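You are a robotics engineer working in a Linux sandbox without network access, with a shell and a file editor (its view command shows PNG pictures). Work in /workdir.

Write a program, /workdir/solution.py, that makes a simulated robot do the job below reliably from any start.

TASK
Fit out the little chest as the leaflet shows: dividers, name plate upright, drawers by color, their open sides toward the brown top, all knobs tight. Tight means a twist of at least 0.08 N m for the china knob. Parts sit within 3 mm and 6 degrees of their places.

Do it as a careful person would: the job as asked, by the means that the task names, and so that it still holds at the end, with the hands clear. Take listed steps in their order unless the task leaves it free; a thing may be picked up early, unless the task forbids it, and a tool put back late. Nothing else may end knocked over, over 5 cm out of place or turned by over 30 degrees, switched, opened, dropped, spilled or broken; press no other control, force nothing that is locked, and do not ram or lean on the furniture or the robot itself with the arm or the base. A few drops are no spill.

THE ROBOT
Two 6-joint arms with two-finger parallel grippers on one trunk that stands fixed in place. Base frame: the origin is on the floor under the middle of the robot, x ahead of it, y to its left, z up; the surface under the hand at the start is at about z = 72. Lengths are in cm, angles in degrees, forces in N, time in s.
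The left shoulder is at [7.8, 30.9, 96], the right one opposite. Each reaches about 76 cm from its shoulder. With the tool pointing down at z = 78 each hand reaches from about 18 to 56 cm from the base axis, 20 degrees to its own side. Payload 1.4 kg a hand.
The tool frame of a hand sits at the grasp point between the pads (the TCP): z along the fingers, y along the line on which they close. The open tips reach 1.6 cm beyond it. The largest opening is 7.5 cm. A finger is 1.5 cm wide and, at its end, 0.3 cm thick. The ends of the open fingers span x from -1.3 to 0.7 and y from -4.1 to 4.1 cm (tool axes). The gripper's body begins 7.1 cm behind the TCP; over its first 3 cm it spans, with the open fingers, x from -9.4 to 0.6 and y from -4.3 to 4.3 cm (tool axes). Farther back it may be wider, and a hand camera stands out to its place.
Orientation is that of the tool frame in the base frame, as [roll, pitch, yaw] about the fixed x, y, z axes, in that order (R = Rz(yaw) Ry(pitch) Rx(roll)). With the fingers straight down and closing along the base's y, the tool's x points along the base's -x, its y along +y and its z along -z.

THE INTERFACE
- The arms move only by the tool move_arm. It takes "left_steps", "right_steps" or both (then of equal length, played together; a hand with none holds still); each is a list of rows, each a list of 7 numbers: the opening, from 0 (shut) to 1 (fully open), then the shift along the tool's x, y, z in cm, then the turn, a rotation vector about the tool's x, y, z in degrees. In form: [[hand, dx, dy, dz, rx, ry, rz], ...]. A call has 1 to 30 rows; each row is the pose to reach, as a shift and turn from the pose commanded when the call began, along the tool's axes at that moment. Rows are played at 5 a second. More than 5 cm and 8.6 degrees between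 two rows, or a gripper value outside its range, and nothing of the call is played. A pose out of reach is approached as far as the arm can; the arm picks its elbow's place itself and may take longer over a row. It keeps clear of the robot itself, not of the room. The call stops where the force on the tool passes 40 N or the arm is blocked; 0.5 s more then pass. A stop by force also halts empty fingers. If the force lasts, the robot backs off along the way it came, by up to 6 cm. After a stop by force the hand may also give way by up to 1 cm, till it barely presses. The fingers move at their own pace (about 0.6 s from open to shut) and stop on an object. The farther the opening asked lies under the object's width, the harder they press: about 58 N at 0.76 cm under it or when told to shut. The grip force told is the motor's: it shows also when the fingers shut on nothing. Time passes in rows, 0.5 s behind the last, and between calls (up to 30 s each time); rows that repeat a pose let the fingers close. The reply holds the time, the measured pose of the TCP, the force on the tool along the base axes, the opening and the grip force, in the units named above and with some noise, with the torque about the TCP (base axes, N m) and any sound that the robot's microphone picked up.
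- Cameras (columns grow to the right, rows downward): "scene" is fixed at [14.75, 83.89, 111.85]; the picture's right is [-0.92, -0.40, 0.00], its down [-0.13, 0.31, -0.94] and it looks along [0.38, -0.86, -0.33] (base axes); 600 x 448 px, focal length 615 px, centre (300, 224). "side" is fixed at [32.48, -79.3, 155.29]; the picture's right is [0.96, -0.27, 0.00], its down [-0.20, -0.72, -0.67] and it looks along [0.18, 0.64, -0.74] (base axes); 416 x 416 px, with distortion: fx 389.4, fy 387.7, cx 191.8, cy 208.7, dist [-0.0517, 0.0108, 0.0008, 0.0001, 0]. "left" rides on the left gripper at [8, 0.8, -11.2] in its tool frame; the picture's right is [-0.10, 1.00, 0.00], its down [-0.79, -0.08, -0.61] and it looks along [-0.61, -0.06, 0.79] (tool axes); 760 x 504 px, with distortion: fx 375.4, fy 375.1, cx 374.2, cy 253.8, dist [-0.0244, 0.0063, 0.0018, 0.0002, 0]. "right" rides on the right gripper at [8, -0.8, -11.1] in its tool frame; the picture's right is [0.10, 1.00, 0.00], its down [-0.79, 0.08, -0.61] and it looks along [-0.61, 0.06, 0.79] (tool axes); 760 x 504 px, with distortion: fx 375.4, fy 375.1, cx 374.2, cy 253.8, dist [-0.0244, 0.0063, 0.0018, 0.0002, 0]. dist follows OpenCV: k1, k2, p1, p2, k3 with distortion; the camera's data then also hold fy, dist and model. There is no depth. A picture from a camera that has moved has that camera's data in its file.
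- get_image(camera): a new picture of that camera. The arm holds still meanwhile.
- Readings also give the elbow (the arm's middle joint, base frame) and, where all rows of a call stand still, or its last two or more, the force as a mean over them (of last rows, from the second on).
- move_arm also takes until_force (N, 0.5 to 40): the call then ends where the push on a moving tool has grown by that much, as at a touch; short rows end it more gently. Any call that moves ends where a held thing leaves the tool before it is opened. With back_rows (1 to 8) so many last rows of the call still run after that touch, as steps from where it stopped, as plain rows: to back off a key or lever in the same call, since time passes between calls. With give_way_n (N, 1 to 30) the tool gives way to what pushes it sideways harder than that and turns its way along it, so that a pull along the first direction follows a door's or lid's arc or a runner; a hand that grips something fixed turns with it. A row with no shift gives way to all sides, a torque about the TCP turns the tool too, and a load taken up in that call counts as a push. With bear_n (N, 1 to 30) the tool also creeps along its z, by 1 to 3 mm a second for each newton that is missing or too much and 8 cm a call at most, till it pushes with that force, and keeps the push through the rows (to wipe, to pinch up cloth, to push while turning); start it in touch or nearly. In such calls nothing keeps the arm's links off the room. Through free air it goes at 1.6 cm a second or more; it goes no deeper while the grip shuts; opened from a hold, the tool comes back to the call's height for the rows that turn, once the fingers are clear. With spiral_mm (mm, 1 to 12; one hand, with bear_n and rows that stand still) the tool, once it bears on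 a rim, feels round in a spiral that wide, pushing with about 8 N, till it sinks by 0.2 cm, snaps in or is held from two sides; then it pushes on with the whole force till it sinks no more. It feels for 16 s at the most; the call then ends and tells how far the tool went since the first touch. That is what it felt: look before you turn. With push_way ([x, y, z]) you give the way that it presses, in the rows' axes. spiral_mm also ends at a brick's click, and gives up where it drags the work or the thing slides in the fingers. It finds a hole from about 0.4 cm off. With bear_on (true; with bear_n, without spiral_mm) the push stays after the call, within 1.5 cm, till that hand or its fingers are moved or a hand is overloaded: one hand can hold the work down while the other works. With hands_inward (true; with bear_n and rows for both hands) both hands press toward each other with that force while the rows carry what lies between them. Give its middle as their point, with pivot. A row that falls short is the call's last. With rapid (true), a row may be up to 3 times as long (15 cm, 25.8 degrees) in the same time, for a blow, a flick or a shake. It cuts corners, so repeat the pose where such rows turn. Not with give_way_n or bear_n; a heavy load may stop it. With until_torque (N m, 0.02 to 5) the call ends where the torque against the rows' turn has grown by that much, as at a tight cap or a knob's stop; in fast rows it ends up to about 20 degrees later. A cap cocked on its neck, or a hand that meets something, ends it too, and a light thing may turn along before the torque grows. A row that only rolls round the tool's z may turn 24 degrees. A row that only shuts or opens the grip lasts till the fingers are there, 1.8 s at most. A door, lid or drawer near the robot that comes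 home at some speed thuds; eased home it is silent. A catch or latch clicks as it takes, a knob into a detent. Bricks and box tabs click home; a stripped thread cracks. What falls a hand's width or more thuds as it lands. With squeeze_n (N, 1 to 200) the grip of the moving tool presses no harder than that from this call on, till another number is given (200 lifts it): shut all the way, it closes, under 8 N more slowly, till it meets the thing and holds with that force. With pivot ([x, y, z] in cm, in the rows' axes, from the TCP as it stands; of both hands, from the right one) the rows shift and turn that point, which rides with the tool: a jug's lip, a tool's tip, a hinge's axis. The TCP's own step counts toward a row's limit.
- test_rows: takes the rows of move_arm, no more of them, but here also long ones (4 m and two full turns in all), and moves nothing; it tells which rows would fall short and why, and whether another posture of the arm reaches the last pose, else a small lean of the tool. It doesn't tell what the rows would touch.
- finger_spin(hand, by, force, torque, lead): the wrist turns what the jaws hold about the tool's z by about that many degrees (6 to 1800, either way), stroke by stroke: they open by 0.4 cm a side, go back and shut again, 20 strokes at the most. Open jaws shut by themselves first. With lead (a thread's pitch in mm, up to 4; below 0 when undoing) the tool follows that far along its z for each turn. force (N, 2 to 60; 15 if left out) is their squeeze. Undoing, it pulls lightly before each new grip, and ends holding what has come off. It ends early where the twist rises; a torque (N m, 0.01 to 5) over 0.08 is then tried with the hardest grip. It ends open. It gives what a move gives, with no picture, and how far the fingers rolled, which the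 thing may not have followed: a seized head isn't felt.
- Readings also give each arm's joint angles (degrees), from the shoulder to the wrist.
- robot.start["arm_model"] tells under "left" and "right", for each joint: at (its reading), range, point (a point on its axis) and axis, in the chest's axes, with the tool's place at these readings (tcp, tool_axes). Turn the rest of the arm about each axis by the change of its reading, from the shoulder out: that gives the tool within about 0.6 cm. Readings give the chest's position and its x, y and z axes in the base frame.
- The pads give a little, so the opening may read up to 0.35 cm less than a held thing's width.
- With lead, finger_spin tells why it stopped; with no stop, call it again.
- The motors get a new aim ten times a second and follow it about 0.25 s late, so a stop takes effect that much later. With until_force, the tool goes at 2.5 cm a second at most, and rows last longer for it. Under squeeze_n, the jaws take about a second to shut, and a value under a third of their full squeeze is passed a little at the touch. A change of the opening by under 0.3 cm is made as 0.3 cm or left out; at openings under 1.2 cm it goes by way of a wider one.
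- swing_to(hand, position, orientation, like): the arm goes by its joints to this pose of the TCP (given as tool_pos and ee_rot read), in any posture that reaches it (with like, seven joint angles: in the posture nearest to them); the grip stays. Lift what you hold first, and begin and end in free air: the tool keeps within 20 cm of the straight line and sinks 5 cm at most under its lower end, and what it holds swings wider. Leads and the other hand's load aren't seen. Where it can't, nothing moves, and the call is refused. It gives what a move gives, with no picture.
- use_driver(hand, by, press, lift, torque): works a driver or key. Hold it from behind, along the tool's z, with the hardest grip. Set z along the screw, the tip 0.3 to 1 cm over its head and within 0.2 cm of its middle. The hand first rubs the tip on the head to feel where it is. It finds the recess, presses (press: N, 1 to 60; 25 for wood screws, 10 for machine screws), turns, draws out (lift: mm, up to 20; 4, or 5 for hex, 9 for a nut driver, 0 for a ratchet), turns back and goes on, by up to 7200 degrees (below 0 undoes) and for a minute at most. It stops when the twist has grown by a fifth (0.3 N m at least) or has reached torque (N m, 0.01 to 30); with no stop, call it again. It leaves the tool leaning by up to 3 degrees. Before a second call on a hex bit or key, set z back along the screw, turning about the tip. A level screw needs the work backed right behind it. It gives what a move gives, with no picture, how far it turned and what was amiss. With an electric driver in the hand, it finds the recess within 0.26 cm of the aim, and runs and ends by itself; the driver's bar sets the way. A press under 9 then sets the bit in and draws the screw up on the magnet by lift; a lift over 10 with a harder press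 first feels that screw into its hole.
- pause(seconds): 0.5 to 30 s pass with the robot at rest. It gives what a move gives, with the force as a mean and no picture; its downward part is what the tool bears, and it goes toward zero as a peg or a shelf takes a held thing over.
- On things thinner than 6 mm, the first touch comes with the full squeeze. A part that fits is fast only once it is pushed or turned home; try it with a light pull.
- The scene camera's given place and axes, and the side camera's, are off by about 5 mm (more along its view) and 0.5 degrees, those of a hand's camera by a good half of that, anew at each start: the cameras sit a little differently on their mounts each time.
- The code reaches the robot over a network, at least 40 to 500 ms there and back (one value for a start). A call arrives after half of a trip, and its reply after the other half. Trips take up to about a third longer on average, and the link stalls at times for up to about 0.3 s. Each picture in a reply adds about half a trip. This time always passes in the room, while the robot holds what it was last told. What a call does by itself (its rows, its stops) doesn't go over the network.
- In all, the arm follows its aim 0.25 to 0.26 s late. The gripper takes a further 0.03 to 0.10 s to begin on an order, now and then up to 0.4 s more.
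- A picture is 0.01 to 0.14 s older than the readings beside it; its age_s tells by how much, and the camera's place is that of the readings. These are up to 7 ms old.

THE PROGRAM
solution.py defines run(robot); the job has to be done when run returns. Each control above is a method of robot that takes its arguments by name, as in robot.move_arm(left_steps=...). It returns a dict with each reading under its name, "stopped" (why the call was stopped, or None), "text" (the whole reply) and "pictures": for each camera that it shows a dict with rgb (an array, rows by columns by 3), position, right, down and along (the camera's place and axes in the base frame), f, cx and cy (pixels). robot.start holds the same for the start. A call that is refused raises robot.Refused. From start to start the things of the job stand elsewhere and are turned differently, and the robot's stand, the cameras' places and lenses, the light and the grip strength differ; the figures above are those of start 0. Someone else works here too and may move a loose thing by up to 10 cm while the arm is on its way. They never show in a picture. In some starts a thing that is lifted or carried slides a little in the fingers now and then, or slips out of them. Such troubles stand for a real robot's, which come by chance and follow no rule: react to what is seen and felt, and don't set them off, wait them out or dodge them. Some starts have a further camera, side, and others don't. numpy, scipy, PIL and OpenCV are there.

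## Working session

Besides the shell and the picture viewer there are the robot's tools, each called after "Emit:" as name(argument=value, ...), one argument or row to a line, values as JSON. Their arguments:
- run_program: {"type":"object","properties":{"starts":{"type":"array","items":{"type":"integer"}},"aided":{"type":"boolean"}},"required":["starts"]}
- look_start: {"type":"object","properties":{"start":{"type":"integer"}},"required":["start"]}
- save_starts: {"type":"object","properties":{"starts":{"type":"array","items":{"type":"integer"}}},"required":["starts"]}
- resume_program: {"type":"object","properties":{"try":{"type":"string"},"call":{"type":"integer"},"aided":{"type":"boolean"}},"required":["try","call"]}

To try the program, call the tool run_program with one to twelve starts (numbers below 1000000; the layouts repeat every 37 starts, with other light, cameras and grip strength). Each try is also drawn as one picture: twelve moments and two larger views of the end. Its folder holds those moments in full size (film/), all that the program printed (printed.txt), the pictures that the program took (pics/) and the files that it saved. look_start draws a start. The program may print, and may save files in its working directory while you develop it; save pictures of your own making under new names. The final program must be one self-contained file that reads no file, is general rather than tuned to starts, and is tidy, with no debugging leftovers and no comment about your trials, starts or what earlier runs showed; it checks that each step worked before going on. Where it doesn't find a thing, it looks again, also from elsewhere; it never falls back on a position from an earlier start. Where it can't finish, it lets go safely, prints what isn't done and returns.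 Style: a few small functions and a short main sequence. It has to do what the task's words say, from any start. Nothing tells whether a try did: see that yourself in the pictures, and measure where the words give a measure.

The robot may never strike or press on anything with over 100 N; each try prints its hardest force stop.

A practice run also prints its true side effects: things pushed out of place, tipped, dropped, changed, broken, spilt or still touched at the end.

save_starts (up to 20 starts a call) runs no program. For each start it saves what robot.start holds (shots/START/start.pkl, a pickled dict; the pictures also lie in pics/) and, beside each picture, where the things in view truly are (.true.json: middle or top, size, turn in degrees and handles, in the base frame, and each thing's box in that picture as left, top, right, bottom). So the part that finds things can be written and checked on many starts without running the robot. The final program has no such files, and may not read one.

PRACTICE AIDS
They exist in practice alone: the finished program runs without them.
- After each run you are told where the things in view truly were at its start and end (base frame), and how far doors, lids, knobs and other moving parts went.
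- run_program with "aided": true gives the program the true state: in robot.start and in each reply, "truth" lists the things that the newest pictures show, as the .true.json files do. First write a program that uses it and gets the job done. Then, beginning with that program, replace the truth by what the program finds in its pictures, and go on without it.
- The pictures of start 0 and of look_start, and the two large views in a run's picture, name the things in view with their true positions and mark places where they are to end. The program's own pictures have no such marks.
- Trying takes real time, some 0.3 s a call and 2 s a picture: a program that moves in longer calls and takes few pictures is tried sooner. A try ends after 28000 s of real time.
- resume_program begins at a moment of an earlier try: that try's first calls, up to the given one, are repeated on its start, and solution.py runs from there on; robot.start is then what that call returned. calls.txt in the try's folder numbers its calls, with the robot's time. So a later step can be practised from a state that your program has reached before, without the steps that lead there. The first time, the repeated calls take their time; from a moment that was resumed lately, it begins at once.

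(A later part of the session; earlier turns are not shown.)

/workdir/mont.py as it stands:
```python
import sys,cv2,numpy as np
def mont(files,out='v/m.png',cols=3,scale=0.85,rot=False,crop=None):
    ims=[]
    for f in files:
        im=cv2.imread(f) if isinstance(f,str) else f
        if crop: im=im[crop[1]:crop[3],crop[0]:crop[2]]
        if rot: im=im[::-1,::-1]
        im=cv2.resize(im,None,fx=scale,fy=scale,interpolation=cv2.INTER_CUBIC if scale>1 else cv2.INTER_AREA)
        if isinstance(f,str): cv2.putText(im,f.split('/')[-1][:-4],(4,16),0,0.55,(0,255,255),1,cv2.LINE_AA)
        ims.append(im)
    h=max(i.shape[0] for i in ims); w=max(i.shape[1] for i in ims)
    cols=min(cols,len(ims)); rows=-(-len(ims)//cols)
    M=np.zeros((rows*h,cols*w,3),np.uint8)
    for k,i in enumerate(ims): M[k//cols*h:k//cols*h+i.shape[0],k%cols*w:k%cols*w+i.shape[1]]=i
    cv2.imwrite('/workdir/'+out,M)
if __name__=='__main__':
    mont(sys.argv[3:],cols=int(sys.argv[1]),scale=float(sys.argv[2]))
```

View /workdir/runs/040_start114/film.png

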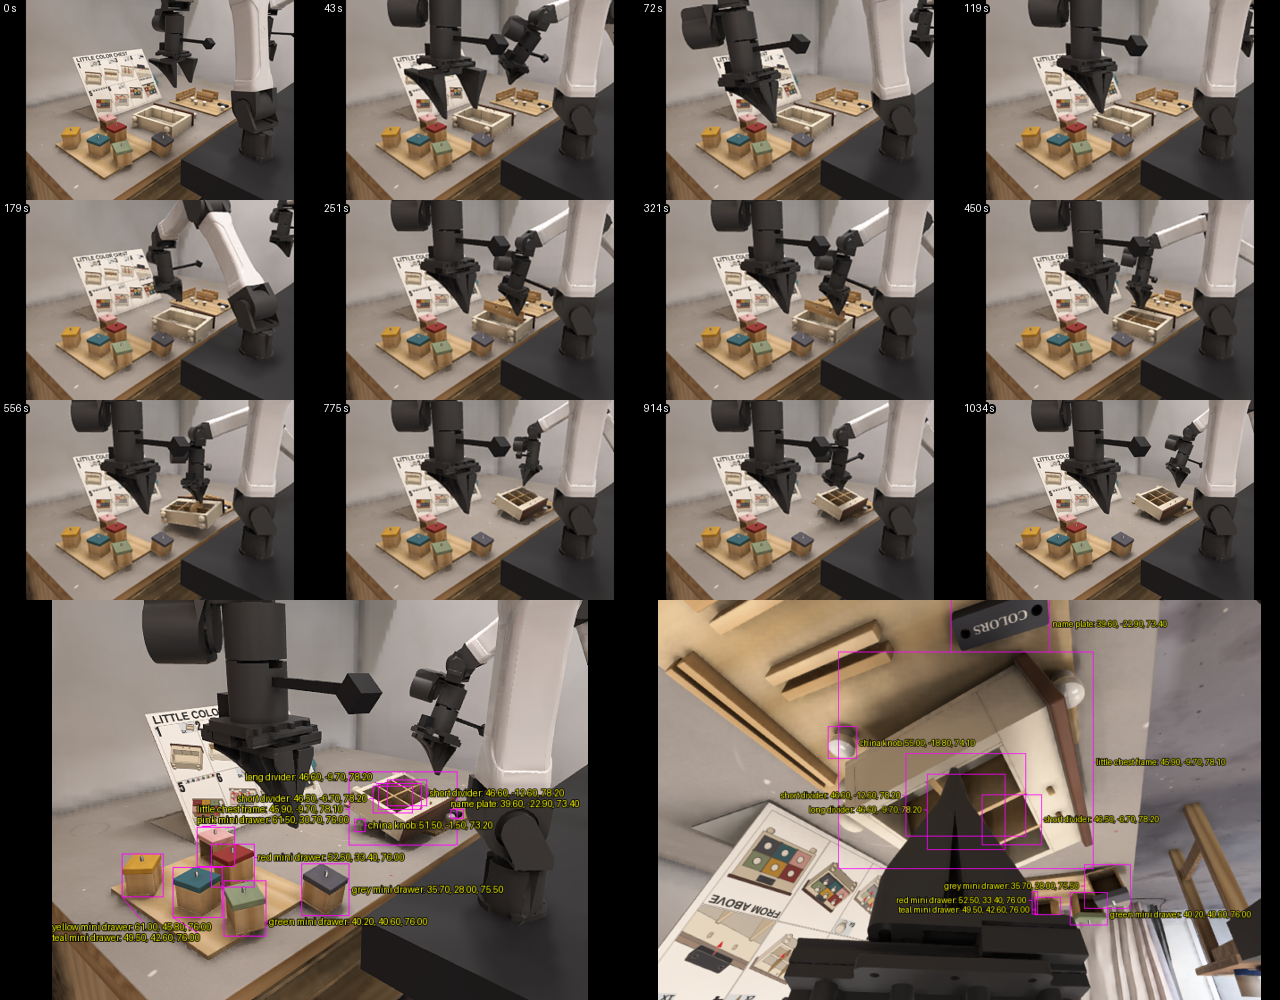

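```bash
cd /workdir && grep -h "sink" runs/04*_start*/log.txt runs/038_start*/log.txt | cut -c1-80 | awk '{print $3,$4,$5,$6,$7,$8,$9,$10}' | sort | awk '$1=="False"' ; grep -c "sink True" runs/040_start*/log.txt; awk '/CP 2 /,/CP 5 /' runs/040_start133/log.txt | cut -c1-150 | head -75
```

```text
False [ 0.01 -0.11 2.86 -0.14 -0.34 -0.16]
False [ 0.01 -0.12 0.82 -0.33 0.07 0.13]
False [ 0.02 0.35 4.43 0.82 -0.16 0.08]
False [ 0.05 0.02 2.32 0.22 -0.1 -0.15]
False [ 0.07 0.31 4.08 1.33 -0. -0.13]
False [ 0.1 0.14 2.19 0.49 -0.02 -0.21]
False [ 0.12 -0.16 0.77 -0.32 -0.42 -0.12]
False [ 0.14 0.02 0.74 -0.04 -0.41 -0.17]
False [ 0.36 -0.17 4.01 -0.04 -1.29 0.
False [ 0.36 0.26 4.32 0.49 -1.21 0.17]
False [ 0.67 -0.42 4.1 -0.62 -1.82 -0.31]
False [-0.01 -0.27 4.8 -1.24 -0.06 -0.17] 
False [-0.03 -0.01 2.17 -0.31 0. -0.12] 
False [-0.03 -0.04 2.34 -0.26 0.03 -0.14] 
False [-0.03 -0.37 4.4 -1.35 0.04 0.02] 
False [-0.04 -0.04 0.85 -0.24 0.09 -0.07] 
False [-0.08 0.37 3.91 1.01 0.21 -0.08] 
False [-0.08 0.41 4.01 1. -0.05 0.08] 
False [-0.09 -0.1 2.69 -0.25 -0.1 -0.11] 
False [-0.09 0.01 2.3 0.18 0.06 -0.19] 
False [-0.09 0.3 4.04 1.03 0.22 -0.08] 
runs/040_start114/log.txt:2
runs/040_start119/log.txt:3
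runs/040_start120/log.txt:3
runs/040_start127/log.txt:3
runs/040_start128/log.txt:0
runs/040_start129/log.txt:3
runs/040_start130/log.txt:3
runs/040_start132/log.txt:3
runs/040_start133/log.txt:3
runs/040_start134/log.txt:3
167/364s CP 2 short divider
176/386s  close q0.91 vote inf pics [56, 57]
176/386s LOCATE short divider [ 47.8 -20.3  75.1] l0 y0 
176/386s  plan right w0.5 slant11 lean0 roll13 room37 -> SEAT [38.8 11.5] l0
181/394s   sight #58 [-0.09  0.17 -0.02] paint 1.00
183/396s   sight #59 [ 0.03  0.07 -0.01] paint 1.00
185/402s   grasped [-0.09 -0.1  -0.12  0.4  -0.14  0.03] gap 0.42
188/406s   held #60 q[0.85] [-0.   0.   0.1  0.5 -0.3  0.3] gap 0.42
191/411s   SIDE #61 [np.float64(0.65)] [-0.41 -0.08  0.19 -0.66  0.44 -0.28]
196/423s    #62 off [-0.58 -0.43  7.56 -0.71 -7.8  -0.78] cq0.87 [ 0.2 -0.4  0.4] q[0.89] [ 0.   0.  -0.1  0.4  0.1  0.3] 
198/429s    #63 off [-0.03  0.2   6.8   0.33 -7.91  0.38] cq0.87 [-0.2  0.2 -0.3] q[0.83] [ 0.  -0.  -0.1  0.1  0.3  0.2] 
200/435s    #64 off [ 0.02 -0.05  4.38  0.2  -8.62  0.06] cq0.86 [ 0. -0.  0.]  
202/441s    #65 off [-0.09 -0.04  3.63  0.24  1.31 -0.38] cq0.80 [ 0.  -0.   0.2]  
205/450s    sink True [ 0.01 -0.02  0.25 -0.16  0.02 -0.07] 
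205/450s   let go tz 0.00 [2.0, 1.6, 3.3]
208/453s   HEIGHT #66 short divider 0.24 
208/453s CP 3 short divider
217/468s  close q0.77 vote inf pics [67, 68]
217/468s LOCATE short divider [ 47.7 -25.8  75.1] l0 y-179 
217/468s  plan right w0.5 slant0 lean0 roll5 room30 -> SEAT [33.1 10.7] l0
222/476s   sight #69 [-0.    0.41  0.02] paint 1.00
224/478s   sight #70 [ 0.    0.03 -0.01] paint 1.00
226/484s   grasped [ 0.04 -0.02  0.09 -0.08 -0.14 -0.04] gap 0.42
229/487s   held #71 q[0.94] [-0.2  0.   0.1  0.4 -0.   0.1] gap 0.42
232/493s   SIDE #72 [np.float64(0.78)] [-0.46 -0.09  0.19 -0.55  0.1  -0.3 ]
237/504s    #73 off [-0.49 -0.46  7.81 -0.44 -8.26 -0.79] cq0.77 [ 0.3 -0.2  0.3] q[0.94] [-0.1  0.  -0.1  0.2  0.1  0.1] 
239/510s    #74 off [-0.09  0.37  6.34  0.51 -8.07  0.48] cq0.79 [-0.2  0.2 -0.3] q[0.81] [-0.1  0.  -0.1  0.2  0.1  0. ] 
241/516s    #75 off [-0.21 -0.23  5.24 -0.37 -8.52 -0.09] cq0.77 [ 0.1 -0.1  0. ]  
244/519s    #76 off [-0.38 -0.06  6.05  0.27 -7.74 -0.14] cq0.77 [ 0.  -0.   0.1] q[0.81] [-0.1  0.  -0.1  0.2  0.1  0. ] 
246/525s    #77 off [ 0.01  0.    6.77  0.21 -8.24 -0.15] cq0.82 [-0.   0.1 -0. ] q[0.82] [-0.1  0.  -0.1  0.2  0.1  0. ] 
248/531s    #78 off [-0.19  0.14  5.19 -0.3  -8.14 -0.08] cq0.77 [ 0.1 -0.1  0.1]  
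253/542s   SIDE #79 [np.float64(0.76)] [-0.53 -0.06  0.17 -0.27  0.49 -0.32]
258/553s    #80 off [-0.23 -0.27  7.81 -0.46 -8.72 -0.63] cq0.79 [ 0.  -0.   0.1] q[0.85] [-0.1  0.  -0.1  0.1  0.1  0. ] 
260/559s    #81 off [-0.46  0.26  6.5   0.48 -7.91  0.25] cq0.77 [-0.1  0.1 -0.1] q[0.85] [-0.  -0.  -0.2 -0.   0.2 -0. ] 
262/565s    #82 off [ 0.34 -0.15  4.63 -0.07 -8.56  0.43] cq0.78 [-0.   0.  -0.2]  
265/568s    #83 off [ 0.23  0.11  5.96  0.38 -7.92  0.07] cq0.80 [-0.1  0.1 -0. ] q[0.81] [-0.1  0.  -0.1  0.2  0.1  0. ] 
267/574s    #84 off [-0.   -0.25  6.92 -0.02 -8.39  0.06] cq0.80 [ 0.1 -0.   0.2] q[0.83] [-0.1  0.  -0.1  0.2  0.1  0. ] 
269/580s    #85 off [-0.15 -0.14  5.22 -0.51 -8.52  0.12] cq0.77 [ 0.1 -0.1 -0. ]  
274/590s   SIDE #86 [np.float64(0.78)] [-0.48 -0.07  0.2  -0.36  0.71 -0.3 ]
279/601s    #87 off [-0.18 -0.35  7.99 -0.64 -8.54 -1.43] cq0.80 [ 0.1 -0.1  0.2] q[0.8] [-0.2 -0.  -0.2  0.   0.2  0.5] 
281/607s    #88 off [ 0.05  0.02  6.94  0.02 -8.54  0.14] cq0.79 [-0.1  0.1 -0.2] q[0.76] [-0.2 -0.  -0.2  0.   0.2  0.5] 
283/613s    #89 off [-0.19  0.21  5.28 -0.2  -8.02  0.06] cq0.77 [ 0.  -0.1 -0. ]  
286/617s    #90 off [-0.43  0.28  5.85  0.7  -7.76  0.58] cq0.77 [-0.1  0.1 -0.1] q[0.74] [ 0.1 -0.  -0.  -0.4  0.2 -0. ] 
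288/622s    #91 off [ 0.07  0.08  6.88 -0.23 -8.37 -0.67] cq0.78 [ 0.1 -0.1  0.2] q[0.82] [-0.2 -0.  -0.2  0.1  0.2  0.6] 
290/629s    #92 off [ 0.07  0.01  5.32 -0.4  -8.47  0.27] cq0.78 [ 0.  -0.  -0.1]  
291/631s !! short divider: it doesn't enter the grooves
296/640s   SIDE #93 [np.float64(0.74)] [-0.74 -0.04 -0.11 -0.15  5.25 -0.28]
301/655s   let go tz 0.01 [-1.6, -0.7, -0.6]
311/668s DRAG [35.83 11.24] -171 None
311/668s CP 4 short divider
318/687s  close q0.91 vote inf pics [96, 97]
318/687s LOCATE short divider [ 36.4 -18.3  75.1] l0 y99 
318/687s  plan right w0.5 slant0 lean0 roll-74 room43 -> SEAT [32.9 10.8] l0
323/694s   sight #98 [ 0.08  0.12 -0.02] paint 1.00
325/696s   sight #99 [-0.01  0.11  0.07] paint 1.00
327/702s   grasped [-0.07 -0.17 -0.04  0.23 -0.08 -0.22] gap 0.42
330/705s   held #100 q[0.73] [ 0.  -0.  -0.1 -0.3  0.2 -0.2] gap 0.42
333/713s   SIDE #101 [np.float64(0.68)] [-0.35 -0.11  0.33 -0.77  0.4  -0.36]
338/724s    #102 off [-0.1  -0.49  7.65 -1.17 -8.68 -1.24] cq0.79 [ 0.1 -0.1  0.1] q[0.91] [-0.   0.  -0.   0.2  0.2  0.1] 
340/730s    #103 off [-0.47  0.34  6.56  1.21 -7.38  0.33] cq0.77 [-0.1  0.1 -0.2] q[0.9] [ 0.2 -0.  -0.4 -0.3  0.5 -0.1] 
342/736s    #104 off [ 0.04 -0.03  4.56  0.45 -8.85  0.18] cq0.82 [-0.   0.1 -0.1]  
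344/742s    #105 off [-0.14 -0.15  4.93 -0.37  1.47 -1.06] cq0.89 [ 0.  -0.2  0.5]  
345/746s    sink False [-0.01 -0.27  4.8  -1.24 -0.06 -0.17] 
348/749s    #106 off [ 0.23  0.18  5.76  0.16 -7.71  0.13] cq0.82 [-0.2  0.2 -0.4] q[0.83] [-0.1  0.   0.1  0.1  0.   0. ] 
350/754s    #107 off [-0.3  -0.17  6.72  0.05 -8.33 -0.07] cq0.77 [ 0.1 -0.1  0.1] q[0.91] [-0.   0.   0.   0.2  0.1  0. ] 
352/761s    #108 off [-0.14 -0.18  5.25 -0.38 -8.59  0.06] cq0.77 [ 0.1 -0.1  0.1]  
357/771s   SIDE #109 [np.float64(0.79)] [-0.48 -0.07  0.24 -0.43  0.55 -0.24]
362/782s    #110 off [ 0.04 -0.2   7.84 -0.77 -8.91 -0.7 ] cq0.85 [ 0.1 -0.1  0.2] q[0.95] [-0.1  0.   0.1  0.2  0.1  0.1] 
364/788s    #111 off [ 0.04  0.14  6.7   0.07 -8.2   0.15] cq0.83 [-0.2  0.1 -0.2] q[0.86] [-0.   0.   0.   0.2  0.1  0.1] 
366/794s    #112 off [ 0.18 -0.03  4.56 -0.17 -8.86  0.23] cq0.77 [ 0.   0.  -0.1]  
368/800s    #113 off [-0.13 -0.28  4.38 -0.66  1.65 -0.74] cq0.88 [ 0.1 -0.1  0.4]  
369/804s    sink False [-0.03 -0.37  4.4  -1.35  0.04  0.02] 
372/807s    #114 off [-0.04  0.3   6.17  0.73 -7.11  0.15] cq0.86 [-0.2  0.1 -0.3] q[0.85] [-0.   0.  -0.   0.1  0.1  0. ] 
374/812s    #115 off [-0.1  -0.12  7.02  0.07 -8.53 -0.05] cq0.81 [ 0.1 -0.   0.1] q[0.84] [-0.   0.  -0.   0.2  0.1  0. ] 
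376/818s    #116 off [-0.34 -0.04  5.25 -0.56 -8.45  0.03] cq0.76 [ 0.  -0.1  0. ]  
```

```bash
cd /workdir && cat show.py && python show.py 040_start128 "[30,31,32,33,34,35]" 3 0.7
```

```text
from dl import *
from mont import mont
import sys,lib
def show(run,idx,cols=3,scale=.8,box=None,dots=True):
    d=load(run); ims=[]
    for i in idx or range(len(d['log'])):
        e=d['log'][i]; v=view_of(d,e); s=max(scale,1); im=cv2.resize(v.raw[:,:,::-1],None,fx=s,fy=s,interpolation=cv2.INTER_CUBIC)
        for k,(n,pose) in enumerate(e['fits'] if dots else []):
            P,_=getattr(lib,n).edges(place(invert(pose),v.eye)); P=carry(pose,P); P=P[v.shows(P)]
            for q in (v.project(P)+.5)*s-.5: cv2.circle(im,tuple(q.round().astype(int)),int(s>1.4),[(0,255,0),(255,0,0),(0,0,255)][k%3],-1)
        im=np.ascontiguousarray(im[::-1,::-1])
        if box: im=im[int(box[1]*s):int(box[3]*s),int(box[0]*s):int(box[2]*s)].copy()
        cv2.putText(im,f"{i} c{e['call']}",(4,20),0,.7,(0,255,255),2); ims.append(im)
    mont(ims,cols=cols,scale=min(scale,1))
if __name__=='__main__':
    a=sys.argv; show(a[1],eval(a[2]) if len(a)>2 else None,*(eval(x) for x in a[3:]))
```

View /workdir/v/m.png

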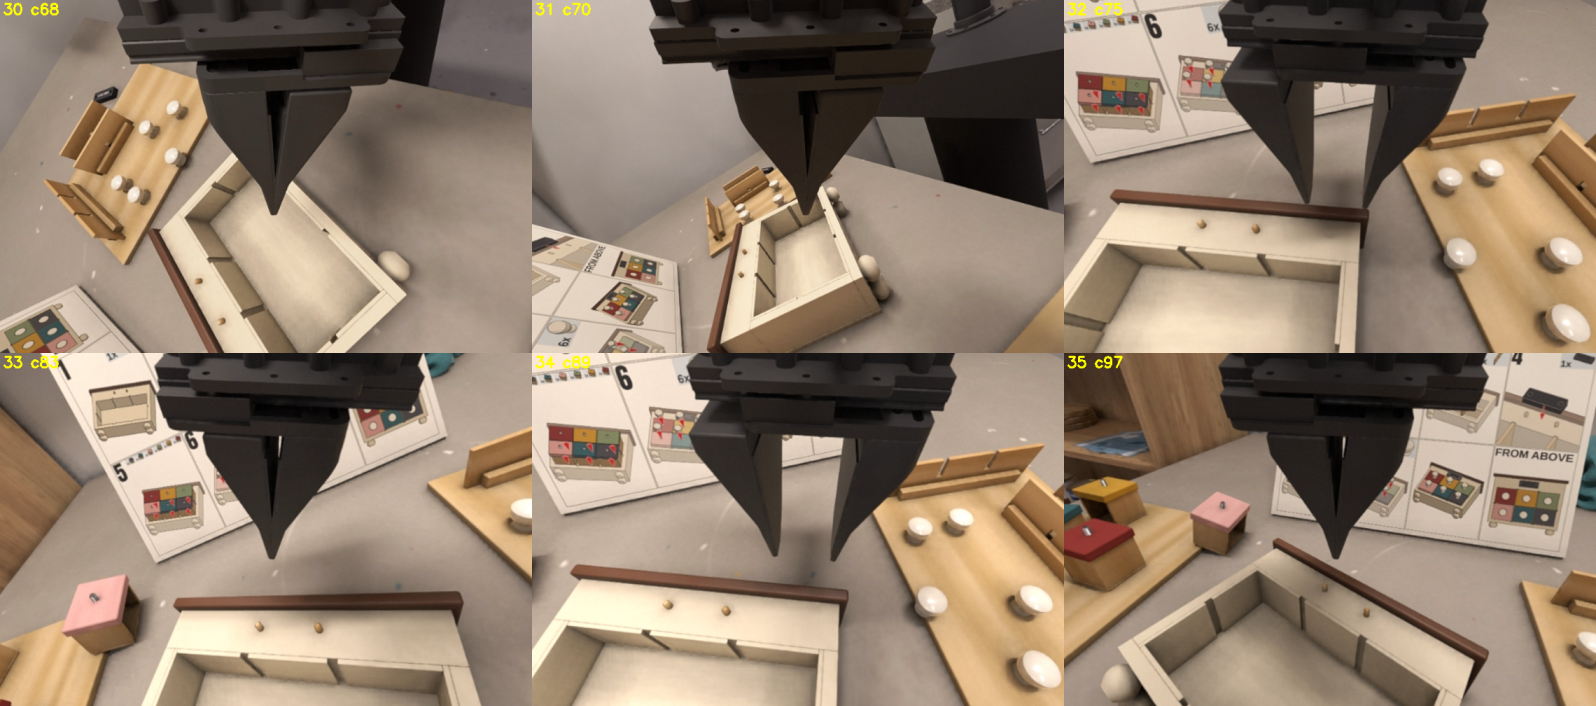

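```bash
cd /workdir && cat dl.py; cat lib.py | head -5; grep -n "yellow" runs/040_start129/log.txt | head; awk '/CP [0-9]+ yellow/{f=1} /CP [0-9]+ (green|pink|teal|grey)/{f=0} f' runs/040_start129/log.txt | cut -c1-170 | head -80
```

```text
from lib import *
import pickle
np.set_printoptions(precision=2,suppress=True,linewidth=200)
def load(run):
    d=pickle.load(open(f'/workdir/runs/{run}/data.pkl','rb'))
    return d
def view_of(d,e,errors=None,mask=True):
    er,mount,rm=d['arms'][e['h']]
    if errors is not None: er=errors
    pic=dict(e['pic']); pic['rgb']=cv2.imdecode(pic['rgb'],1)
    tool=true_pose(e['joints'],1 if e['h']=='left' else -1,er)
    v=View(pic,tool@mount); v.tool=tool; v.raw=cv2.undistort(pic['rgb'],np.array([[v.focal[0],0,v.centre[0]],[0,v.focal[1],v.centre[1]],[0,0,1]]),np.array(pic['dist'],float))
    if mask: v.mask_gripper(tool,e['gap'])
    return v
def crop(v,pt,r=60,s=5,shapes=(),gamma=1):
    c=v.project(np.array(pt,float)).round().astype(int)
    src=getattr(v,'raw',None)
    if src is None: src=v.rgb.clip(0,255).astype(np.uint8)
    im=cv2.copyMakeBorder(src[:,:,::-1],300,300,300,300,0)
    c=np.clip(c,[-200,-200],[960,700])
    im=im[c[1]+300-r:c[1]+300+r,c[0]+300-r:c[0]+300+r]
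    im=cv2.resize(im,None,fx=s,fy=s,interpolation=cv2.INTER_CUBIC)
    if gamma!=1: im=(255*(im/255.)**gamma).astype(np.uint8)
    for k,(sh,pose) in enumerate(shapes):
        P,_=sh.edges(carry(invert(pose),v.eye[None])[0])
        for p in (v.project(carry(pose,P))-c+r+.5)*s-.5: cv2.circle(im,tuple((p*4).round().astype(int)),4,[(0,255,0),(255,0,0),(0,0,255)][k%3],-1,cv2.LINE_AA,2)
    return np.ascontiguousarray(im[::-1,::-1])
STARTS=[37,38,41,43,49,51,57,63,65,66,69,72]
def dataset(s,run='029'):
    d=load(f'{run}_start{s}')
    V=[view_of(d,e) for e in d['log'] if e['masked']]
    H=[e['h'] for e in d['log'] if e['masked']]
    for h in ('left','right'):
        own=[v for v,k in zip(V,H) if k==h]; w=table_color(own)
        for v in own: v.white=w
    return d,V
"""Fits out the little color chest: dividers, name plate, drawers and knobs.

Lengths are in cm and angles in radians; a pose is a 4 x 4 matrix in the base frame.
"""
import contextlib
105:333/744s CP 6 yellow drawer
107:341/758s LOCATE yellow drawer [59.8 51.9 75.1] l12 y-81 
113:358/794s !! yellow drawer: the arm fell short
181:546/1157s CP 11 yellow drawer
183:554/1171s LOCATE yellow drawer [52.5 20.3 74.6] l0 y113 
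191:579/1218s LOCATE yellow drawer [54.1 20.5 74.6] l0 y90 
197:590/1239s !! yellow drawer: stopped in row 3 (left hand): the held thing left the tool; the commanded pose is now the measured one
198:596/1251s CP 12 yellow drawer
200:603/1262s !! SEARCH yellow drawer
201:708/1476s !! yellow drawer: it isn't in sight
333/744s CP 6 yellow drawer
341/758s  close q0.78 vote -2.0 pics [101, 102]
341/758s LOCATE yellow drawer [59.8 51.9 75.1] l12 y-81 
341/758s  plan left w4.9 slant45 lean15 roll-72 room16 -> stand [54. 17.] l0
346/767s   sight #103 [-0.04 -0.03  0.29] paint 0.97
348/769s   sight #104 [-0.11  0.27  0.03] paint 0.95
350/776s   grasped [ 0.09 -0.11 -0.13  0.18  0.26 -0.03] gap 4.98
353/779s   held #105 q[0.46 0.29 0.68] [ -0.1   0.    0.1 -15.   -0.3  -0. ] gap 4.96
358/794s !! yellow drawer: the arm fell short
365/807s   let go tz 0.04 [4.7, 0.7, -0.8]
546/1157s CP 11 yellow drawer
554/1171s  close q0.82 vote 3.1 pics [157, 158]
554/1171s LOCATE yellow drawer [52.5 20.3 74.6] l0 y113 
554/1171s  plan left w4.9 slant0 lean0 roll48 room15 -> stand [54.  20.5] l0
559/1182s   sight #159 [ 0.11 -0.35  0.17] paint 0.97
561/1184s   sight #160 [-0.05  0.   -0.07] paint 0.96
563/1191s   grasped [ 0.02  0.07 -0.03 -0.05 -0.   -0.11] gap 4.81
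566/1194s   held #161 q[0.9] [ 0.   0.  -0.   0.1  0.1  0.1] gap 4.81
570/1203s   let go tz -0.02 [2.9, -0.6, 0.7]
579/1218s  close q0.87 vote 2.4 pics [163, 164]
579/1218s LOCATE yellow drawer [54.1 20.5 74.6] l0 y90 
579/1218s  plan left w4.9 slant0 lean0 roll-99 room18 -> SEAT [42.2  7.5] l0
584/1226s   sight #165 [-0.1  -0.11  0.04] paint 1.00
586/1228s   sight #166 [ 0.02 -0.02  0.06] paint 1.00
588/1235s   grasped [-0.06 -0.05  0.04 -0.08  0.21 -0.2 ] gap 4.81
590/1239s   stop: stopped in row 3 (left hand): the held thing left the tool; the commanded pose is now the measured one
590/1239s !! yellow drawer: stopped in row 3 (left hand): the held thing left the tool; the commanded pose is now the measured one
596/1251s CP 12 yellow drawer
603/1262s  close q0.28 vote -1.4 pics [168, 169]
603/1262s !! SEARCH yellow drawer
708/1476s !! yellow drawer: it isn't in sight
714/1491s CP 13 yellow drawer
714/1491s !! SEARCH yellow drawer
737/1527s  close q0.37 vote -0.7 pics [205, 206]
737/1527s !! SEARCH yellow drawer
789/1630s  close q0.49 vote -2.0 pics [220, 221]
789/1630s !! SEARCH yellow drawer
812/1678s  close q0.31 vote -1.9 pics [227, 228]
812/1678s !! SEARCH yellow drawer
Traceback (most recent call last):
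  File "solution.py", line 2194, in run
    else: _run(robot)
          ~~~~^^^^^^^
  File "solution.py", line 2085, in run
    do_step(bench, step)
    ~~~~~~~^^^^^^^^^^^^^
  File "solution.py", line 2069, in do_step
    part = seated[0] if seated else fit_part(bench, kind, seat, step.insert)
                                    ~~~~~~~~^^^^^^^^^^^^^^^^^^^^^^^^^^^^^^^^
  File "solution.py", line 2134, in g
    r=f(*a,**k)
  File "solution.py", line 2049, in fit_part
    part = locate(bench, kind, part)
  File "solution.py", line 2134, in g
    r=f(*a,**k)
  File "solution.py", line 1532, in locate
    search(bench, kind, near)
    ~~~~~~^^^^^^^^^^^^^^^^^^^
  File "solution.py", line 2133, in g
    s=before(*a,**k) if before else None
      ~~~~~~^^^^^^^^
  File "solution.py", line 2146, in <lambda>
    wrap(None,'search',None,lambda b,kind,near: (print('SEARCH',kind.name),_rc(b)))
                                                                           ~~~^^^
  File "solution.py", line 2158, in _rc
    if DEV['troubles']>globals().get('MAXT',7) or DEV['t']>4800: raise SystemError('too many troubles')
                                                                 ^^^^^^^^^^^^^^^^^^^^^^^^^^^^^^^^^^^^^^
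SystemError: too many troubles
812/1678s !! SystemError('too many troubles')
812/1678s !! END real 2231s pics 229 open 7
```

```bash
cd /workdir && python show.py 040_start129 "[105,166,168,169,220,221]" 3 0.7 && cat src/50_calibrate.py
```

```text
# ---------------------------------------------------------------- calibration

AHEAD = np.array([0, 15, 70, 95, 0, 0]) * DEG
SURVEY = [(22, 50, 97, 10, -12), (33, 50, 97, 10, -4), (46, 46, 96, 0, 10), (48, 22, 96, 0, 10),
          (36, 5, 97, -15, 2), (23, 18, 97, 0, -12), (34, 24, 97, 0, -5)]


def rest_pose(arm):
    return pointing_down(22, 48 * arm.side, 98)


def survey_poses(arm):
    return [pointing_down(x, y * arm.side, z, yaw * arm.side * DEG, pitch * DEG) for x, y, z, yaw, pitch in SURVEY]


def match_fingers(views, tool):
    """Fits the fingers' outlines in all views. Gives the worst quality and the tool's pose."""
    for reaches in ((8, 5, 3), (2,)):
        fits = []
        for view, fingers in views:
            fits.append(fit_shape(fingers, tool, view, [0.4, 0.4, 0.4, *[0.25 * DEG] * 3], reaches, anchor=np.eye(4)))
            tool = fits[-1].pose
    return min(fit.quality for fit in fits), tool


def fit_mount(arm, pose):
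    """Finds where the camera truly sits, from the fingers' outlines at two gaps. Tells whether they were clear."""
    arm.swing(pose)
    views = []
    for gap in (FULL_GAP, 3):
        arm.set_gap(gap)
        views.append((arm.look(masked=False), finger_shape(arm.gap)))
        views[-1][0].camera = arm.read_mount
    steps = np.linspace(-1, 1, 6)
    firsts = shift(*grid(steps, steps * 0.7, steps))
    quality, tool = max((match_fingers(views, first) for first in firsts), key=lambda found: found[0])
    arm.mount = invert(tool) @ arm.read_mount
    return quality > 0.8


def spot_chest(view, poses, radius):
    """The best fit of the chest near any of the poses."""
    scans = sorted((scan(CHEST, pose, view, radius) for pose in poses), key=lambda found: -found[0])
    firsts = [pose for _, pose in scans[:4]] + [scans[0][1] @ turn("z", np.pi)]
    return best_fit(CHEST, firsts, view, loose(3, 6), 30, reaches=(12, 8, 5, 3, 2))


def search_chest(views):
    """The chest's pose from the view that shows it best, or None."""
    x, y, yaw = grid([30, 42, 54], [-12, 0, 12, 24], np.arange(36) * 10 * DEG)
    fits = [spot_chest(view, standing(x, y, TABLE, yaw), 7) for view in views]
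    best = max(fits, key=lambda fit: fit.evidence * (fit.quality > 0.75))
    return best.pose if best.quality > 0.75 else None


def viewing_poses(arm, target, distance, yaws, pitches, tilts=(0,)):
    """Tool poses from which the camera sees the target clear of the fingers."""
    yaw, pitch, tilt = grid(yaws, pitches, tilts)
    sight = arm.mount[:3, 3] + distance * np.array([-np.sin(22 * DEG), 0, np.cos(22 * DEG)])
    return pointing_down(*target, yaw, pitch) @ turn("x", tilt) @ shift(*-sight)


def calibration_poses(arm, chest, count):
    """Views of the chest whose joint angles differ as much as they can, ordered by the wrist's roll."""
    middle = carry(chest, np.array([[0, 1.2, RIM]]))[0]
    poses = np.vstack([viewing_poses(arm, middle, distance, np.arange(-180, 180, 15) * DEG,
                                     np.array([-15, 0, 15, 30]) * DEG, np.array([-25, -12, 0, 12, 25]) * DEG)
                       for distance in (24, 32)])
    usable = (arm.room(poses) > 6 * DEG) & (poses[:, 2, 3] > 86) & (poses[:, 0, 3] > 24)
    usable &= (poses[:, 0, 3] < middle[0] + 3) & (poses[:, 1, 3] * arm.side > -18)
    poses = poses[usable & (arm.solve(poses)[:, 2] > 40 * DEG)]
    joints = arm.solve(poses) * [2, 2, 1, 2, 2, 1]
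    chosen = [int(joints[:, 5].argmin())]
    while len(chosen) < count:
        chosen.append(int(norm(joints[:, None] - joints[chosen]).min(1).argmax()))
    return poses[sorted(chosen, key=lambda index: joints[index, 5])]


def fit_errors(arms, sightings, chest):
    """Fits the arms' errors and the chest's place to sightings: (arm, joints, chest in the tool's axes).
    Gives the chest's pose."""
    def misfits(values):
        errors = dict(zip(arms, values[3:].reshape(len(arms), -1)))
        seen = np.array([true_pose(joints, arm.side, errors[arm]) @ local for arm, joints, local in sightings])
        return to_twist(invert(standing(*values[:2], TABLE, values[2])) @ seen) * [1, 1, 1, 15, 15, 15]

    def residuals(values):
        sizes = misfits(values) / 0.1
        sizes /= (1 + (sizes ** 2).sum(1, keepdims=True) / 25) ** 0.25
        errors = values[3:].reshape(len(arms), -1)
        ahead = [true_pose(AHEAD, arm.side, own) - forward(AHEAD, arm.side) for arm, own in zip(arms, errors)]
        return np.r_[sizes.ravel(), ((errors - USUAL_ERRORS) / ERROR_SPREAD).ravel(), np.ravel(ahead)[3::4] / 0.3]

    first = np.r_[chest[:2, 3], yaw_of(chest), np.concatenate([arm.errors for arm in arms])]
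    values = least_squares(residuals, first, x_scale=np.r_[1, 1, 0.05, np.tile(ERROR_SPREAD, len(arms))]).x
    for arm, errors in zip(arms, values[3:].reshape(len(arms), -1)):
        arm.errors = errors
    return standing(*values[:2], TABLE, values[2])


def survey(arm, poses):
    """Views from the poses, past the shut fingers."""
    arm.opening = 0.0
    views = []
    for pose in poses:
        arm.swing(pose)
        views.append(arm.look())
    return views


def calibrate(arms):
    """Fits the arms' errors to views of the chest. Gives the chest's pose and all views."""
    views, sightings = [], []
    for arm in arms:
        if not any(fit_mount(arm, pointing_down(x, y * arm.side, 91)) for x, y in ((38, 24), (44, 12), (32, 40))):
            print("The", arm.name, "camera's place is unsure.")
        views += survey(arm, survey_poses(arm))
        chest = search_chest(views[-4:])
        if chest is None:
            raise Trouble("the chest isn't in sight")
        for view in survey(arm, calibration_poses(arm, chest, 7)):
            fit = spot_chest(view, chest @ turn("z", np.arange(-12, 13, 4) * DEG), 8)
            views.append(view)
            if fit.quality > 0.75:
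                sightings.append((arm, view.joints, arm.mount @ invert(view.camera) @ fit.pose))
        arm.swing(rest_pose(arm))
        arm.white = table_color([view for view in views if view.arm is arm])
    chest = fit_errors(arms, sightings, chest)
    for view in views:
        view.camera = true_pose(view.joints, view.arm.side, view.arm.errors) @ view.arm.mount
        view.white = view.arm.white
    return chest, views
```

View /workdir/v/m.png

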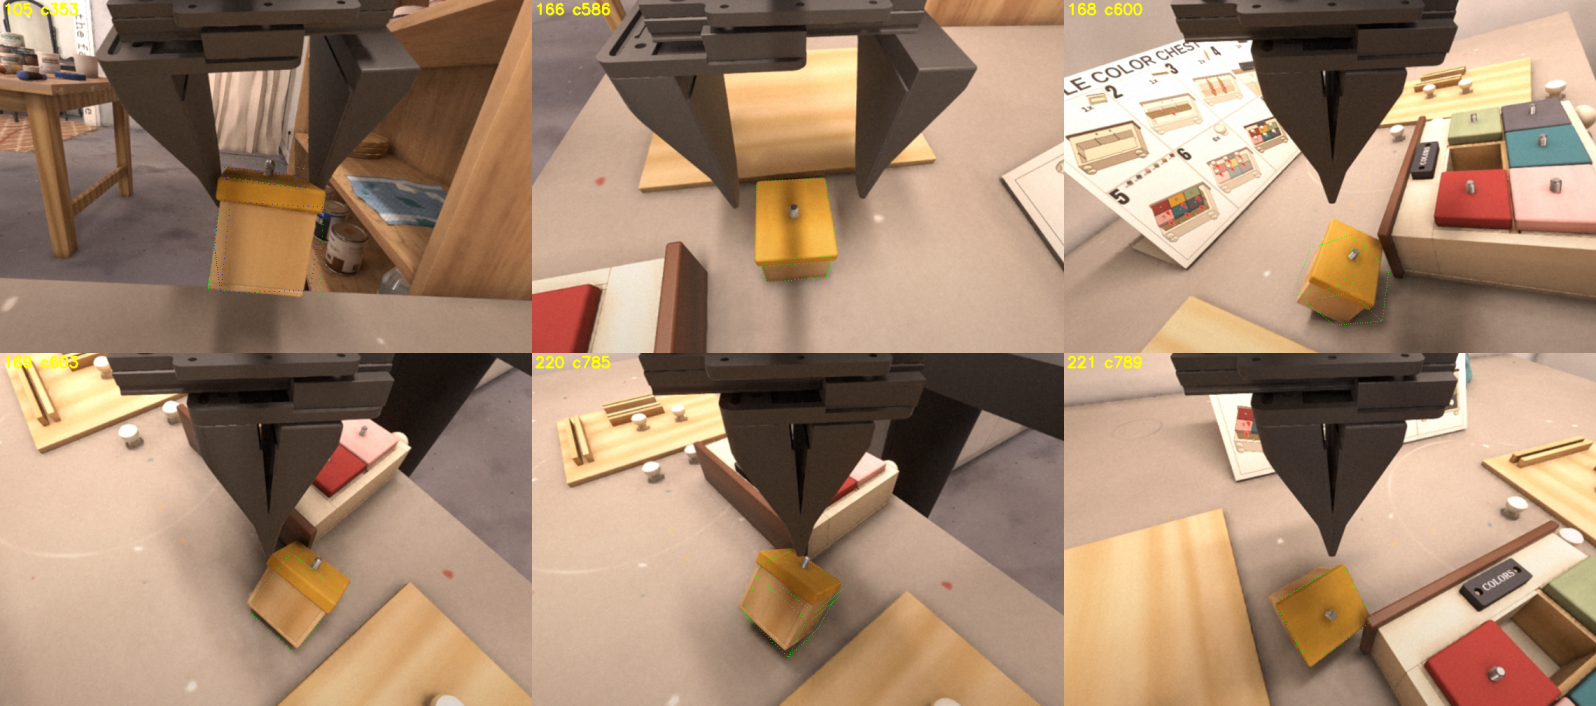

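```bash
cd /workdir && awk '/CP [0-9]+ grey/{f=1} /CP [0-9]+ (knob)/{f=0} f' runs/040_start127/log.txt | cut -c1-160 | head -78
```

```text
469/978s CP 10 grey drawer
477/992s  close q0.85 vote 1.8 pics [140, 141]
477/992s LOCATE grey drawer [33.4 23.4 75.4] l15 y-147 
477/992s  plan left w5.7 slant11 lean0 roll43 room25 -> SEAT [32.1 -9. ] l0
482/1001s   sight #142 [-0.05  0.    0.3 ] paint 1.00
484/1003s   sight #143 [ 0.01 -0.12  0.  ] paint 0.99
486/1009s   grasped [ 0.11 -0.14  0.11  0.27  0.25  0.05] gap 5.6
489/1012s   held #144 q[0.81] [-0.1  0.  -0.2  0.3 -0.2 -0.2] gap 5.6
493/1018s    #145 off [-0.04  0.51  6.36  1.7   0.09 -0.08] cq0.93 [ 0.1 -0.  -0.1] q[0.83] [-0.2  0.1  0.1  0.1 -1.9 -0.3] 
495/1024s    #146 off [-0.27 -0.23  5.54 -0.45  0.35  0.12] cq0.94 [ 0.1 -0.  -0. ] q[0.81] [-0.2  0.1  0.1 -0.  -1.9 -0.3] 
497/1031s    #147 off [ 0.25  0.29  4.05  0.59 -0.5   0.15] cq0.92 [-0.  -0.  -0.1]  
500/1034s    #148 off [-0.02 -0.18  5.12 -0.65  0.08 -0.  ] cq0.94 [-0.   0.1  0.2] q[0.81] [-0.2  0.1  0.1  0.  -2.  -0.3] 
502/1040s    #149 off [-0.02 -0.15  5.9  -0.26  0.06 -0.01] cq0.93 [-0.1  0.   0.1] q[0.74] [-0.2  0.1  0.1 -0.  -2.  -0.3] 
504/1047s    #150 off [-0.23  0.06  4.04  0.46  0.1   0.14] cq0.90 [ 0.1 -0.1 -0.1]  
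507/1050s    #151 off [-0.31 -0.07  5.28 -0.38  0.4   0.05] cq0.94 [ 0.1  0.  -0. ] q[0.81] [-0.2  0.1  0.1  0.  -1.9 -0.3] 
509/1056s    #152 off [ 0.16 -0.06  6.25  0.7   0.14  0.03] cq0.93 [-0.1  0.   0. ] q[0.79] [-0.1  0.1 -0.2 -0.2 -2.6 -0.3] 
511/1063s    #153 off [ 0.26 -0.09  4.34  0.34 -0.44 -0.03] cq0.85 [-0.  -0.  -0.1]  
514/1066s    #154 off [ 0.08 -0.22  5.02 -1.12 -0.3  -0.18] cq0.94 [-0.1  0.1  0.1] q[0.8] [-0.2  0.1  0.1  0.1 -2.  -0.3] 
516/1072s    #155 off [-0.07 -0.08  5.8  -0.15  0.34  0.16] cq0.93 [ 0.  -0.   0.1] q[0.76] [-0.2  0.1  0.1 -0.  -2.1 -0.3] 
518/1079s    #156 off [-0.31 -0.14  4.05  0.26  0.12  0.08] cq0.91 [ 0.1 -0.  -0.2]  
521/1082s    #157 off [-0.28 -0.09  5.24 -0.18  0.26 -0.03] cq0.94 [ 0. -0.  0.] q[0.83] [-0.2  0.1  0.1 -0.  -2.  -0.3] 
523/1088s    #158 off [ 0.06 -0.09  5.69 -0.12 -0.05  0.01] cq0.91 [-0.1  0.1  0.1] q[0.79] [-0.2  0.1  0.1  0.  -2.  -0.3] 
525/1095s    #159 off [-0.11  0.02  3.99  0.12  0.23  0.23] cq0.91 [ 0.1 -0.  -0.2]  
526/1097s !! grey drawer: it doesn't go in
532/1109s   let go tz -0.02 [-3.2, 0.9, -0.2]
541/1123s CP 11 grey drawer
549/1136s  close q0.84 vote -2.0 pics [162, 163]
549/1136s LOCATE grey drawer [40.  17.3 75.5] l0 y179 
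549/1136s  plan left w5.7 slant11 lean0 roll70 room42 -> SEAT [32.  -9.2] l0
554/1146s   sight #164 [ 0.01 -0.27  0.14] paint 1.00
556/1148s   sight #165 [-0.01  0.01 -0.01] paint 0.96
558/1155s   grasped [ 0.07 -0.01  0.03  0.23  0.04  0.04] gap 5.6
561/1158s   held #166 q[0.71] [-0.   0.  -0.1 -0.2 -0.1  0. ] gap 5.6
565/1163s    #167 off [ 0.14  0.42  6.31  2.04 -0.17 -0.38] cq0.93 [-0.1 -0.   0. ] q[0.8] [-0.2  0.1  0.2 -0.5 -2.  -0.1] 
567/1169s    #168 off [-0.16 -0.2   5.66 -0.48  0.28  0.08] cq0.94 [0.  0.  0.1] q[0.81] [-0.2  0.1  0.2 -0.6 -2.  -0.2] 
569/1176s    #169 off [-0.05  0.01  3.98 -0.18  0.21  0.23] cq0.90 [-0.  -0.  -0.1]  
572/1179s    #170 off [-0.26 -0.34  4.66 -1.07  0.64  0.1 ] cq0.93 [-0.   0.1  0.1] q[0.81] [-0.2  0.1  0.2 -0.6 -2.1 -0.1] 
574/1185s    #171 off [-0.14  0.01  5.61 -0.3   0.11  0.05] cq0.94 [-0. -0.  0.] q[0.82] [-0.2  0.1  0.2 -0.5 -2.  -0.1] 
576/1192s    #172 off [ 0.05  0.14  3.97  0.16 -0.16  0.23] cq0.89 [ 0.  -0.  -0.1]  
579/1196s    #173 off [-0.19 -0.28  4.89 -0.74  0.52  0.1 ] cq0.94 [-0.   0.   0.1] q[0.82] [-0.2  0.1  0.1 -0.7 -2.1 -0.1] 
581/1202s    #174 off [ 0.02 -0.15  5.82 -0.26  0.02 -0.27] cq0.91 [-0.1  0.1  0.1] q[0.76] [-0.2  0.1  0.2 -0.7 -2.1 -0.1] 
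583/1208s    #175 off [-0.02  0.11  4.    0.24 -0.12  0.35] cq0.87 [ 0.1 -0.1 -0.2]  
586/1212s    #176 off [-0.28 -0.35  4.91 -0.89  0.46  0.31] cq0.93 [ 0.1  0.  -0. ] q[0.81] [-0.2  0.1  0.2 -0.7 -2.1 -0.1] 
588/1218s    #177 off [ 0.04 -0.24  6.41  1.07  0.14  0.18] cq0.94 [-0.  -0.   0.1] q[0.79] [ 0.   0.1 -0.3 -1.  -3.2 -0.2] 
590/1224s    #178 off [ 0.53  0.25  4.5   1.01 -0.93 -0.08] cq0.92 [-0.1  0.   0.1]  
593/1228s    #179 off [ 0.03 -0.24  4.92 -1.58 -0.22 -0.39] cq0.87 [-0.   0.1  0.1] q[0.81] [-0.2  0.1  0.2 -0.6 -2.2 -0. ] 
595/1234s    #180 off [-0.01 -0.52  6.59 -0.44 -0.04  0.13] cq0.94 [ 0. -0. -0.] q[0.78] [ 0.2  0.  -0.5 -0.5 -1.7  0. ] 
597/1240s    #181 off [-0.29  0.05  4.63  0.98 -0.27  0.29] cq0.92 [ 0.1 -0.1 -0.1]  
598/1243s !! grey drawer: it doesn't go in
605/1257s   let go tz -0.05 [-3.7, 0.6, -0.4]
614/1272s CP 12 grey drawer
622/1285s  close q0.89 vote -1.8 pics [184, 185]
622/1285s LOCATE grey drawer [40.  17.1 75.5] l0 y-179 
622/1285s  plan left w5.7 slant11 lean0 roll69 room42 -> SEAT [32.1 -9.1] l0
627/1293s   sight #186 [0.01 0.03 0.13] paint 1.00
629/1295s   sight #187 [-0.07 -0.17 -0.  ] paint 0.97
631/1302s   grasped [-0.03 -0.06  0.1   0.11 -0.11  0.05] gap 5.6
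634/1305s   held #188 q[0.68] [ 0.   0.1  0.1 -0.5 -1.8 -0.2] gap 5.6
638/1310s    #189 off [ 0.15  0.15  6.55  0.27 -0.61 -0.4 ] cq0.94 [-0.1 -0.1  0.1] q[0.81] [ 0.   0.1  0.1 -0.5 -1.9 -0.1] 
640/1316s    #190 off [-0.11 -0.14  5.55 -0.33  0.42  0.23] cq0.94 [-0.  0. -0.] q[0.82] [ 0.   0.1  0.1 -0.5 -1.9 -0.2] 
642/1323s    #191 off [-0.15 -0.17  4.   -0.31  0.14  0.05] cq0.90 [ 0. -0. -0.]  
645/1326s    #192 off [-0.24 -0.31  5.09 -0.98  0.51 -0.03] cq0.87 [0.  0.1 0. ] q[0.79] [ 0.   0.1  0.1 -0.5 -1.9 -0.2] 
647/1332s    #193 off [-0.18 -0.07  5.75 -0.43  0.1   0.02] cq0.93 [ 0. -0. -0.] q[0.79] [-0.   0.1  0.1 -0.5 -1.8 -0.1] 
649/1339s    #194 off [-0.07  0.53  3.64  0.73  0.3   0.09] cq0.92 [ 0.1 -0.1 -0.1]  
650/1342s   let go tz 0.00 [3.7, -4.4, -0.1]
653/1346s   HEIGHT #195 grey drawer 0.11 
```

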